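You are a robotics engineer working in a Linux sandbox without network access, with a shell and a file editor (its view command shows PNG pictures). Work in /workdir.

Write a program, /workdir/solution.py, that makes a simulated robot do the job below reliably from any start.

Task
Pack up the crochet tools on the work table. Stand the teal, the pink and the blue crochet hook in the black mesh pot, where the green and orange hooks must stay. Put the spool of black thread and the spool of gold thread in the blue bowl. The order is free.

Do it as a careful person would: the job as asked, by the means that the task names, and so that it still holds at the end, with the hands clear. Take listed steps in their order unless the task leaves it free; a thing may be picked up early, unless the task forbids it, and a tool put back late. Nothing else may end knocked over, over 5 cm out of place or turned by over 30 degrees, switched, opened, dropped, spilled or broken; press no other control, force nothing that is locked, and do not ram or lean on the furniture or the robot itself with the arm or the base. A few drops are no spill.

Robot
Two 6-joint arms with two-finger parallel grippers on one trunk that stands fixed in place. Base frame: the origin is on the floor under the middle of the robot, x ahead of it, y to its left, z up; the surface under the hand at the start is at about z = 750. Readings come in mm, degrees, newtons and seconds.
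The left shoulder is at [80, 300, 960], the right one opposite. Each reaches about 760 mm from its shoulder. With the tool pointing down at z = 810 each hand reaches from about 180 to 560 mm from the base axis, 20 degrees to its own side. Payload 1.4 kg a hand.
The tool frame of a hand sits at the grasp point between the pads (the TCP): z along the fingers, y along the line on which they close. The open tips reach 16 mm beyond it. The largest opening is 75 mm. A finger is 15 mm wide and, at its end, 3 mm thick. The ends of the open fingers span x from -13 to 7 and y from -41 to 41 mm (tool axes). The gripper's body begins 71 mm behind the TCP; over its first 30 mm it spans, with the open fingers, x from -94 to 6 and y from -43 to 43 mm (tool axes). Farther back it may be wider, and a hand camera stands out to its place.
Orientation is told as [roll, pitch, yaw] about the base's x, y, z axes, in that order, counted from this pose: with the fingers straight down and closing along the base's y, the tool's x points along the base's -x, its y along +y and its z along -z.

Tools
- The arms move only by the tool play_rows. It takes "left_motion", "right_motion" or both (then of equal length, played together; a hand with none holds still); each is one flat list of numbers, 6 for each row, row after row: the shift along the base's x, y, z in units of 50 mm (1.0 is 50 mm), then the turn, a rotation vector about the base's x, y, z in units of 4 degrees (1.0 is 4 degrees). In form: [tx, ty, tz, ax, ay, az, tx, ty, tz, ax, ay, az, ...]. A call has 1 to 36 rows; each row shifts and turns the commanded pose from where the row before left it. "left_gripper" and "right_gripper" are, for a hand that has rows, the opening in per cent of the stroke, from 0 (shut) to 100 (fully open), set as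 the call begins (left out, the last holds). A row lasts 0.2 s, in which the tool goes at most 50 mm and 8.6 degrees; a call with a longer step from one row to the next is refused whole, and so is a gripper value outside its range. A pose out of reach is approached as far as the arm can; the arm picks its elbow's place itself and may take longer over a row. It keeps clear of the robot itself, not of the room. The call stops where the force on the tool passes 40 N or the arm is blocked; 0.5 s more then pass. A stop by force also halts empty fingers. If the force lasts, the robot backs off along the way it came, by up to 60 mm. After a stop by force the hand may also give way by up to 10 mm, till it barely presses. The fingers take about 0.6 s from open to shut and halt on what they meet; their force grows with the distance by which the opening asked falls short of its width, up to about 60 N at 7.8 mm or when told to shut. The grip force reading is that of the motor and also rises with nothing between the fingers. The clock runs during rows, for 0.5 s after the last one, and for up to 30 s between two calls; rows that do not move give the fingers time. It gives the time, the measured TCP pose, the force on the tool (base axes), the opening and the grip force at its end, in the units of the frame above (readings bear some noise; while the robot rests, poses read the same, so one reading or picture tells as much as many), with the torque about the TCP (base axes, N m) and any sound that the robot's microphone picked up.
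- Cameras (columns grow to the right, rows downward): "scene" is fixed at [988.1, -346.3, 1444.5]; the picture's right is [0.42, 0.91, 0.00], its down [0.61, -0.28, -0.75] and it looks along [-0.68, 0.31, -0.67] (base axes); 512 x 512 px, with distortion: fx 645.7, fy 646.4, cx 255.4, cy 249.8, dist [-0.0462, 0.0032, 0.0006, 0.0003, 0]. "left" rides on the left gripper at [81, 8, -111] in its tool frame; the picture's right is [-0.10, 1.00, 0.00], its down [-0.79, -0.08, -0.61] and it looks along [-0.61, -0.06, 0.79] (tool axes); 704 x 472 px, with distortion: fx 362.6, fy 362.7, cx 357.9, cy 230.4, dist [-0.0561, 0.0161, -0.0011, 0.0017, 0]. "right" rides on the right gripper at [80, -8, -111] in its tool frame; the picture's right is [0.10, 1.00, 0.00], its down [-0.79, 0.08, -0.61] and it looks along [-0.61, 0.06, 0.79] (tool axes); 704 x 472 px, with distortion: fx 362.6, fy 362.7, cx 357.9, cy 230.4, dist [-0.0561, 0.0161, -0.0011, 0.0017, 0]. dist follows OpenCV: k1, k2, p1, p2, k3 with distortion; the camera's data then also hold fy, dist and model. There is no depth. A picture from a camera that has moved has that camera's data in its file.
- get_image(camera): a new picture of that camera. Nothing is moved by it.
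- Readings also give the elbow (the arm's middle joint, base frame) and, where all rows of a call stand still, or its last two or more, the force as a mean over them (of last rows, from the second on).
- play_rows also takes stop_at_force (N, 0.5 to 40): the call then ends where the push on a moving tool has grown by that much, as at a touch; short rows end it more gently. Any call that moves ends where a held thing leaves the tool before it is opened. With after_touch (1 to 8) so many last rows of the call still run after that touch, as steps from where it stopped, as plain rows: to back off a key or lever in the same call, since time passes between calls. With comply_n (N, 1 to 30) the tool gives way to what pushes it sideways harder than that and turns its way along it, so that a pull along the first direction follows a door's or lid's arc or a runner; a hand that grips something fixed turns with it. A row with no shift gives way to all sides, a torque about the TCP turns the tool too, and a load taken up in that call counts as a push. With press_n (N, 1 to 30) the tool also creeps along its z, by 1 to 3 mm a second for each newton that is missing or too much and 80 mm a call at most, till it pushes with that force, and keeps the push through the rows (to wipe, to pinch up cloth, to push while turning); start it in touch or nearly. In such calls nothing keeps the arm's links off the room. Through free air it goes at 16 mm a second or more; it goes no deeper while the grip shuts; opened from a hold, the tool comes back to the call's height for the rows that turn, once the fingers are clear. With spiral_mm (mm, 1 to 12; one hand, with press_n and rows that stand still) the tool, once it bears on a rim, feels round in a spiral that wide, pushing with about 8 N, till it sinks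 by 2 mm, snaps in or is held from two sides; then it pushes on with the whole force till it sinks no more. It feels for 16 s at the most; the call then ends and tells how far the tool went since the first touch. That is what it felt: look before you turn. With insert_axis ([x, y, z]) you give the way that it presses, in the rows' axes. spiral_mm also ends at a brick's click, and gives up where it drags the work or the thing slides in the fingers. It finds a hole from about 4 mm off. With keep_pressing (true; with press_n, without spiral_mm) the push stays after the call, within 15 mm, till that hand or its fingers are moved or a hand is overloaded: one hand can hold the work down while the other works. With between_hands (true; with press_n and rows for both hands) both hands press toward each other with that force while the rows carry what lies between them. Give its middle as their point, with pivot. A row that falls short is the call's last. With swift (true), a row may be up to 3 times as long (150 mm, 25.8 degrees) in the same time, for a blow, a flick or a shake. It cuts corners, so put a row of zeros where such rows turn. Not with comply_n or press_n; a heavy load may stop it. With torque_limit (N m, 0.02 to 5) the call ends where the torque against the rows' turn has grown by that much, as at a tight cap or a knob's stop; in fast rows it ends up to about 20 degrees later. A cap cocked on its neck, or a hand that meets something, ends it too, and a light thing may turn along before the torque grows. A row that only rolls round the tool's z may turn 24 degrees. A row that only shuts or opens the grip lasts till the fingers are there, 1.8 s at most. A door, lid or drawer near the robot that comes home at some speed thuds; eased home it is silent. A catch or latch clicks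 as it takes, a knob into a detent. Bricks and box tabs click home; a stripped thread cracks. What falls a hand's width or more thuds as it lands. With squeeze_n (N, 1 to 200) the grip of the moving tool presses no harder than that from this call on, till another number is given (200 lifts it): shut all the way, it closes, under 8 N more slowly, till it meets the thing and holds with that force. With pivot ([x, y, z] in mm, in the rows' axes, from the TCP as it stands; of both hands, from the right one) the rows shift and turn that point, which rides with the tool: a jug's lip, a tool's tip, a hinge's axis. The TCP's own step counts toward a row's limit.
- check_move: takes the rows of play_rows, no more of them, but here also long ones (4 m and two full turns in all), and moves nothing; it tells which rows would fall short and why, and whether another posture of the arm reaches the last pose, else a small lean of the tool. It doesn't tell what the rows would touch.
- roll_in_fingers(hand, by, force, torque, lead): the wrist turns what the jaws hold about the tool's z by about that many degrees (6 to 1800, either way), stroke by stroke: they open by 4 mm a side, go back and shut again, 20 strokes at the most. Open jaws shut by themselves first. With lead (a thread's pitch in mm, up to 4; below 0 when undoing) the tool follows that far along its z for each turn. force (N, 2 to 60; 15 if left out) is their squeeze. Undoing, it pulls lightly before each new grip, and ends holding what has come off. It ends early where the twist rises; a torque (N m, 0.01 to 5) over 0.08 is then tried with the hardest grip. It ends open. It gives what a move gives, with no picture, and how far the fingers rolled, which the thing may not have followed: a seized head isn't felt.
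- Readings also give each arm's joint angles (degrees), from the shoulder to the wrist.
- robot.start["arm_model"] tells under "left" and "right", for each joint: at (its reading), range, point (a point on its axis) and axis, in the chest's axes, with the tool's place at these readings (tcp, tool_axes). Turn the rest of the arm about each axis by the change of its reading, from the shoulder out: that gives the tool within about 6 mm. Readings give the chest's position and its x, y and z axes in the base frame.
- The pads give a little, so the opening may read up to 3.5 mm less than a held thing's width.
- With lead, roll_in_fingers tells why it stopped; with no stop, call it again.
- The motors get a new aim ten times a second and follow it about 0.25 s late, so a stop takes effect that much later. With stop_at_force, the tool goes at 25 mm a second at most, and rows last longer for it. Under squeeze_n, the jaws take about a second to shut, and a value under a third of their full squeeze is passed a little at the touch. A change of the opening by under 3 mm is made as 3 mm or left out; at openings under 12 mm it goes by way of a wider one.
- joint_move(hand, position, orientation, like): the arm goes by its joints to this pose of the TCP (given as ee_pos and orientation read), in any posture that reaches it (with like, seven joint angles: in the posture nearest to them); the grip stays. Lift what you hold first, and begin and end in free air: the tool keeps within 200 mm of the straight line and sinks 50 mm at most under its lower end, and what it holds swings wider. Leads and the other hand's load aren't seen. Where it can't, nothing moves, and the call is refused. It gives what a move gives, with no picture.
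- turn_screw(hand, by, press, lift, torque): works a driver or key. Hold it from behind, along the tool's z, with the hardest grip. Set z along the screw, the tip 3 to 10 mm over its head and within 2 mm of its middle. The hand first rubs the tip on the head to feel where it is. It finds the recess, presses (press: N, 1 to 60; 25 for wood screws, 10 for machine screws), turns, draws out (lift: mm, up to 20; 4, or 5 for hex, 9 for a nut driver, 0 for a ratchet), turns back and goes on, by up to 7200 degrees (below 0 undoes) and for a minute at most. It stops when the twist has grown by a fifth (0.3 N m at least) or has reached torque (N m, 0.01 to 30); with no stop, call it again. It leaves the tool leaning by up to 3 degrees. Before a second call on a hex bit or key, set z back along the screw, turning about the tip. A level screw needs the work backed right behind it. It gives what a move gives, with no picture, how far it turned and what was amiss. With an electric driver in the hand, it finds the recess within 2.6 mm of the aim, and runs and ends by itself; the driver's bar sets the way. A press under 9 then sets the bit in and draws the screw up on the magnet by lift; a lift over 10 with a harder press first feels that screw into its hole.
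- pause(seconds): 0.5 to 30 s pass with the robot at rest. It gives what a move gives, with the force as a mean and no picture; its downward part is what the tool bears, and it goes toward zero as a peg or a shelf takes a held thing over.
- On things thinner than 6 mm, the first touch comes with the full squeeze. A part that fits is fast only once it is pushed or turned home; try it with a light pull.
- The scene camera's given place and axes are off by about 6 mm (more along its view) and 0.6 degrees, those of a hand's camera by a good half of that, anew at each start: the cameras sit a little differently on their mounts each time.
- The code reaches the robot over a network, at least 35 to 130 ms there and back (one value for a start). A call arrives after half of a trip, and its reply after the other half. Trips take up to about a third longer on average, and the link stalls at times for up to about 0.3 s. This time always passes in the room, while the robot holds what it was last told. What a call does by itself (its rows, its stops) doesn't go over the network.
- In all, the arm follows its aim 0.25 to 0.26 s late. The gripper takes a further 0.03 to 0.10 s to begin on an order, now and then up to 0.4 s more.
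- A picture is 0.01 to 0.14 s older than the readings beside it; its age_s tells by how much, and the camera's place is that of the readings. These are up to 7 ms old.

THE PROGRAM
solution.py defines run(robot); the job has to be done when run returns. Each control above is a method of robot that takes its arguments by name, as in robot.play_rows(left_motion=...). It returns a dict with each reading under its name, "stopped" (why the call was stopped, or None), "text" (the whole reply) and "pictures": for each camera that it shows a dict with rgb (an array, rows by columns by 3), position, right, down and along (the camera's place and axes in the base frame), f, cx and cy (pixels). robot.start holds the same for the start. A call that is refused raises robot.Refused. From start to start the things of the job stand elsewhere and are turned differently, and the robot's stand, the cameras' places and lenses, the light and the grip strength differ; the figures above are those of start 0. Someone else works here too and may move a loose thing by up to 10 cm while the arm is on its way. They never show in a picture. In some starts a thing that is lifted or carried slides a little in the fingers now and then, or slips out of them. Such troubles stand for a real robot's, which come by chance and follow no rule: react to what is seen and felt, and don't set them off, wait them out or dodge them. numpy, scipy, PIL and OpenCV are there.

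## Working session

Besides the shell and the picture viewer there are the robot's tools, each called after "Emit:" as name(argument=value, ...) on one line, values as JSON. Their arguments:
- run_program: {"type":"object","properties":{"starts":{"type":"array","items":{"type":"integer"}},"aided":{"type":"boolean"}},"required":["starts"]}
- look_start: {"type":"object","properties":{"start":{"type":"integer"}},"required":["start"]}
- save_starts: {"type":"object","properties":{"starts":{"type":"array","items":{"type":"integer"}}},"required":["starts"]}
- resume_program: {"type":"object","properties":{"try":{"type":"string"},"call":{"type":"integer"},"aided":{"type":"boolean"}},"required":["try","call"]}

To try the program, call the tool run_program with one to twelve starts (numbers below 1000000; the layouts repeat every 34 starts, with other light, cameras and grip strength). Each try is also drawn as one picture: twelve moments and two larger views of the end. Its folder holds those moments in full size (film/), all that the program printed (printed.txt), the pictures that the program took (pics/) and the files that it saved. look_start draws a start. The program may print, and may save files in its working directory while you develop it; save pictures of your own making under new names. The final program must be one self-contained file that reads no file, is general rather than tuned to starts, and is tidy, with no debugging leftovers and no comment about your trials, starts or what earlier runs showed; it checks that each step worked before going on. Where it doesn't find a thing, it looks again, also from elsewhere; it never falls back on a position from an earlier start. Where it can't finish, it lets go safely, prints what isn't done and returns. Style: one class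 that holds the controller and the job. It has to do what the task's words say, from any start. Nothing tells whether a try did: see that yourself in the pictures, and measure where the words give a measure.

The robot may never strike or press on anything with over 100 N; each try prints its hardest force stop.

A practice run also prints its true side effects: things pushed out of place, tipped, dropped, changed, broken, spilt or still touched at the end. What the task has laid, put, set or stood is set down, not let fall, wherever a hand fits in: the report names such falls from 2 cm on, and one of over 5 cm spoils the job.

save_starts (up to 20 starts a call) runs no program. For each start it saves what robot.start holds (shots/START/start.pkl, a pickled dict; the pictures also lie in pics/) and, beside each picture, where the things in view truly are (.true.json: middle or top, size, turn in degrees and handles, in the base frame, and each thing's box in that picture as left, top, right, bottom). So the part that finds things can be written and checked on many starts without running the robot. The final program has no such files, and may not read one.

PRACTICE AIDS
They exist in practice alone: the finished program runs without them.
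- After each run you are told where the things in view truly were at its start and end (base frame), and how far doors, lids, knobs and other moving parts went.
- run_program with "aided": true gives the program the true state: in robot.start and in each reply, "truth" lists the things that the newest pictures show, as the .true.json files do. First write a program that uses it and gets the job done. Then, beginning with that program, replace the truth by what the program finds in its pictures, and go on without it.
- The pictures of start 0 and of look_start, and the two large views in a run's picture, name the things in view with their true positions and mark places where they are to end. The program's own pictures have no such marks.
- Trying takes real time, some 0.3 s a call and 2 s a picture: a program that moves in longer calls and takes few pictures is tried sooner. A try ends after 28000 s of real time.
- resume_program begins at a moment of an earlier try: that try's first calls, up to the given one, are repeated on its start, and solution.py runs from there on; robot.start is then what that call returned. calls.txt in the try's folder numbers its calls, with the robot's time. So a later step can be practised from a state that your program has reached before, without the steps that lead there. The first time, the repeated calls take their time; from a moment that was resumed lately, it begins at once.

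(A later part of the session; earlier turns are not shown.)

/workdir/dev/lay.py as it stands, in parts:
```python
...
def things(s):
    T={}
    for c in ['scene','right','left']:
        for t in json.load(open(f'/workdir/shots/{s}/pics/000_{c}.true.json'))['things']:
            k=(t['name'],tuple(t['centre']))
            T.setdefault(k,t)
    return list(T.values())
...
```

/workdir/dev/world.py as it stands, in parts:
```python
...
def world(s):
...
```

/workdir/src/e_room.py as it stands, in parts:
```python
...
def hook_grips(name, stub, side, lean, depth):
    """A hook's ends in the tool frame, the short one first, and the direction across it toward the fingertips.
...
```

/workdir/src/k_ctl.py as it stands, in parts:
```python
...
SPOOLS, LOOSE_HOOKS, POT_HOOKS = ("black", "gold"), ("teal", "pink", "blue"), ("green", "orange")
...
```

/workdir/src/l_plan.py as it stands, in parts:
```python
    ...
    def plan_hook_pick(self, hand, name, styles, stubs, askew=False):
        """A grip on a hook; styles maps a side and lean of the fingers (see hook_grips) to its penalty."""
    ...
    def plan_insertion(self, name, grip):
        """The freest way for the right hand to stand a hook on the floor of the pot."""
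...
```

```bash
cd /workdir && cat > dev/p2.py <<'EOF'
from world import *
ST=[(1,-20),(1,0),(1,12),(1,24),(-1,0),(-1,15),(-1,30),(-1,42)]
for s in eval(sys.argv[1]):
    m=world(s); t=time.time()
    for n in SPOOLS: m.things.pop(n,None)
    out=f'{s:2d} pot {m.pot[:2]} ins:'
    for side,lean in ST:
        g,_=hook_grips('blue',np.array(15.),np.array(side),np.array(float(lean)),0)
        p=m.plan_insertion('blue',g); out+=f' {p.cost:.1f}' if p else ' -'
    for n in LOOSE_HOOKS:
        out+=f' | {n[0]}:'
        for st in ST:
            p=m.plan_hook_pick('right',n,{st:0},(15,20,11)); out+=f' {p.cost:.0f}' if p else ' -'
        p=m.plan_hook_pick('left',n,{st:abs(st[1])/20 for st in ST},(75,55,35,15),True); out+=f' L {p.cost:.1f}' if p else ' L -'
    print(out,f'{time.time()-t:.0f}s',flush=True)
EOF
export OMP_NUM_THREADS=1 OPENBLAS_NUM_THREADS=1; python dev/p2.py "range(0,17)" > /tmp/a.txt & python dev/p2.py "range(17,34)" > /tmp/b.txt; wait; cat /tmp/a.txt /tmp/b.txt
```

```text
 0 pot [ 570. -270.] ins: 4.7 1.6 1.5 1.4 13.4 3.6 2.0 2.7 | t: - - 5 5 - 4 1 - L 1.2 | p: 1 1 1 1 1 1 1 3 L 3.4 | b: 1 1 1 3 1 2 2 1 L 1.8 2s
 1 pot [ 620. -170.] ins: 4.0 1.5 1.5 1.5 17.0 4.8 3.2 2.8 | t: - - - - - - - - L 1.9 | p: - 11 - - 6 1 1 3 L 1.1 | b: - - - - - - 1 9 L 1.2 2s
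 2 pot [ 620. -220.] ins: 4.1 1.6 1.5 1.5 10.7 3.7 2.1 2.7 | t: - - - - - - - 1 L 1.8 | p: - - - - - 5 4 - L 2.4 | b: - - - - - 4 2 19 L 3.0 2s
 3 pot [ 570. -270.] ins: 4.6 1.6 1.5 1.4 13.4 3.6 2.0 2.7 | t: - - - - - 1 1 1 L 1.3 | p: 1 - - - 1 1 1 1 L 1.2 | b: 2 - - - 1 1 1 - L 1.2 2s
 4 pot [ 620. -220.] ins: 4.1 1.6 1.5 1.5 10.2 3.7 2.1 2.7 | t: - - - - - - - - L 3.1 | p: - - - - - - 3 - L 1.1 | b: - - - - - 6 1 11 L 1.3 2s
 5 pot [ 670. -270.] ins: 3.9 1.6 1.5 1.5 - 6.5 3.9 3.4 | t: - - - - - - - - L 5.2 | p: - 3 2 12 - 1 1 - L 1.4 | b: - - - - - - 1 14 L 2.7 2s
 6 pot [ 670. -270.] ins: 3.9 1.5 1.5 1.5 - 6.5 3.9 3.4 | t: - - - - - - - - L 4.0 | p: - - - - 3 1 1 1 L 1.7 | b: - - - - - - - 6 L 3.4 2s
 7 pot [ 670. -270.] ins: 3.9 1.5 1.5 1.5 - 6.5 3.9 3.4 | t: - - - - - - - - L 2.8 | p: 4 2 1 1 1 1 1 1 L 7.6 | b: - - - 9 - - - 3 L 1.8 2s
 8 pot [ 620. -220.] ins: 4.1 1.6 1.5 1.5 10.9 3.7 2.1 2.7 | t: - - - - - - - - L 2.7 | p: - - - - - 1 1 - L 1.6 | b: - - - - - - - 14 L 1.8 2s
 9 pot [ 620. -220.] ins: 4.1 1.5 1.5 1.5 10.2 3.7 2.1 2.7 | t: - - - - - - 1 - L 1.5 | p: 3 2 1 1 1 1 1 1 L 2.7 | b: - - - - - - 1 14 L 1.2 2s
10 pot [ 620. -170.] ins: 4.0 1.5 1.5 1.5 17.0 4.8 3.2 2.8 | t: - - - - - - - 9 L 1.3 | p: - - - - 3 1 1 1 L 1.1 | b: - - - - - - 1 13 L 1.2 2s
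11 pot [ 620. -220.] ins: 4.1 1.5 1.5 1.5 10.2 3.7 2.1 2.7 | t: - - - - - - 2 - L 1.2 | p: - 7 - - - 1 1 8 L 1.2 | b: 1 1 1 1 1 1 1 1 L 2.3 2s
12 pot [ 670. -220.] ins: 3.7 1.5 1.5 1.5 15.3 4.1 3.3 4.6 | t: - - - - - - - - L 2.2 | p: 3 2 1 1 2 1 1 1 L 1.8 | b: - - - - - - - 5 L 2.0 2s
13 pot [ 620. -220.] ins: 4.1 1.6 1.5 1.5 10.7 3.7 2.1 2.7 | t: - - - - - - - 1 L 1.8 | p: 1 1 2 2 1 1 1 1 L 1.9 | b: - - - - - - 1 2 L 1.2 2s
14 pot [ 620. -220.] ins: 4.1 1.5 1.5 1.5 10.2 3.7 2.1 2.7 | t: - - - - - - - 10 L 2.1 | p: - - - - 2 1 1 1 L 1.1 | b: - - - - - - - 9 L 1.6 2s
15 pot [ 620. -270.] ins: 4.2 1.6 1.5 1.4 13.6 3.8 3.0 3.0 | t: - - - - - - - - L 2.2 | p: - - - - 6 5 5 5 L 4.7 | b: - - - - - 4 4 - L 4.5 2s
16 pot [ 570. -270.] ins: 4.9 1.6 1.5 1.4 13.4 3.6 2.0 2.7 | t: - - - - - 17 17 17 L 18.8 | p: 1 - - - 1 1 1 1 L 1.2 | b: - - - - - 16 16 15 L 17.6 7s
17 pot [ 620. -270.] ins: 4.4 1.6 1.5 1.4 13.6 3.8 3.0 3.0 | t: - - - - - - - - L 1.3 | p: - 7 6 8 - 4 3 - L 1.2 | b: - - - - - 1 1 3 L 2.3 2s
18 pot [ 670. -220.] ins: 3.8 1.6 1.5 1.5 15.3 4.1 3.3 4.6 | t: - - - - - - - - L 2.6 | p: - - - - - 2 1 - L 1.7 | b: 1 3 2 2 1 1 1 1 L 2.5 2s
19 pot [ 620. -170.] ins: 4.0 1.6 1.5 1.5 17.0 4.8 3.2 2.8 | t: - - - - - - - 9 L 1.3 | p: - - - - - 1 1 1 L 2.4 | b: - - - - - - - - L 1.1 2s
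20 pot [ 670. -170.] ins: 2.8 1.5 1.5 1.6 - 7.2 3.9 5.2 | t: - - - - - - - - L 3.2 | p: 1 3 2 2 1 1 1 1 L 1.9 | b: - - - - - - - - L 2.0 2s
21 pot [ 620. -220.] ins: 4.1 1.6 1.5 1.5 10.7 3.7 2.1 2.7 | t: - - - - - - 3 1 L 1.4 | p: - - - - - 2 1 3 L 1.9 | b: - - - - - - 2 2 L 1.1 2s
22 pot [ 620. -170.] ins: 4.0 1.6 1.5 1.5 17.0 4.8 3.2 2.8 | t: - - - - - - - 3 L 2.1 | p: - - - - - 1 1 1 L 1.1 | b: - - - - - - - 1 L 1.2 2s
23 pot [ 670. -170.] ins: 2.8 1.5 1.5 1.6 - 7.2 3.9 5.2 | t: - - - - - - - - L 2.0 | p: - - - - - - - - L 1.2 | b: - - - - - - - - L 1.7 2s
24 pot [ 620. -170.] ins: 4.0 1.5 1.5 1.5 17.0 4.8 3.2 2.8 | t: - - - - - - - - L 1.2 | p: 2 - - - 3 2 2 1 L 1.8 | b: - - - - - - 2 15 L 1.1 2s
25 pot [ 620. -220.] ins: 4.1 1.5 1.5 1.5 10.2 3.7 2.1 2.7 | t: - - - - - - - 1 L 1.8 | p: - - - - 4 1 1 1 L 1.2 | b: 2 - - - 1 1 1 1 L 1.1 2s
26 pot [ 620. -270.] ins: 4.2 1.6 1.5 1.4 13.6 3.8 3.0 3.0 | t: - - - - - - 1 16 L 2.0 | p: - - - - - 1 1 4 L 1.4 | b: - - - - - - 3 15 L 1.7 2s
27 pot [ 670. -220.] ins: 3.8 1.6 1.5 1.5 15.3 4.1 3.3 4.6 | t: - - - - - - - - L 2.2 | p: 1 1 1 1 1 1 1 1 L 3.1 | b: - - - - - - - - L 1.8 2s
28 pot [ 620. -170.] ins: 4.0 1.5 1.5 1.5 17.0 4.8 3.2 2.8 | t: - - - - - - - 16 L 1.3 | p: - - - - - - 1 - L 1.1 | b: - - - - - - - - L 1.8 2s
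29 pot [ 620. -270.] ins: 4.7 1.6 1.5 1.4 13.6 3.8 3.0 3.0 | t: - - - 11 - - 1 - L 2.0 | p: 1 - - - 1 1 1 1 L 2.5 | b: 2 1 1 1 1 1 1 1 L 4.2 2s
30 pot [ 670. -220.] ins: 3.8 1.5 1.5 1.5 15.3 4.1 3.3 4.6 | t: - - - - - - - - L 2.2 | p: - - - - - - - 2 L 1.1 | b: - - - - - - 1 3 L 1.4 2s
31 pot [ 670. -170.] ins: 2.8 1.6 1.5 1.6 - 7.2 3.9 5.2 | t: - - - - - - - - L 2.1 | p: - - - - - - 1 1 L 1.1 | b: - - - - - - 1 1 L 2.2 2s
32 pot [ 620. -220.] ins: 4.1 1.5 1.5 1.5 10.2 3.7 2.1 2.7 | t: - - - - - - - 1 L 1.8 | p: 1 1 3 2 1 1 1 1 L 2.0 | b: - - - - - 6 1 - L 1.3 2s
33 pot [ 670. -220.] ins: 3.6 1.5 1.5 1.5 15.3 4.1 3.3 4.6 | t: - - - - - - - - L 8.9 | p: - - - - - - 1 3 L 1.3 | b: - - - - - - - - L 7.4 2s
```

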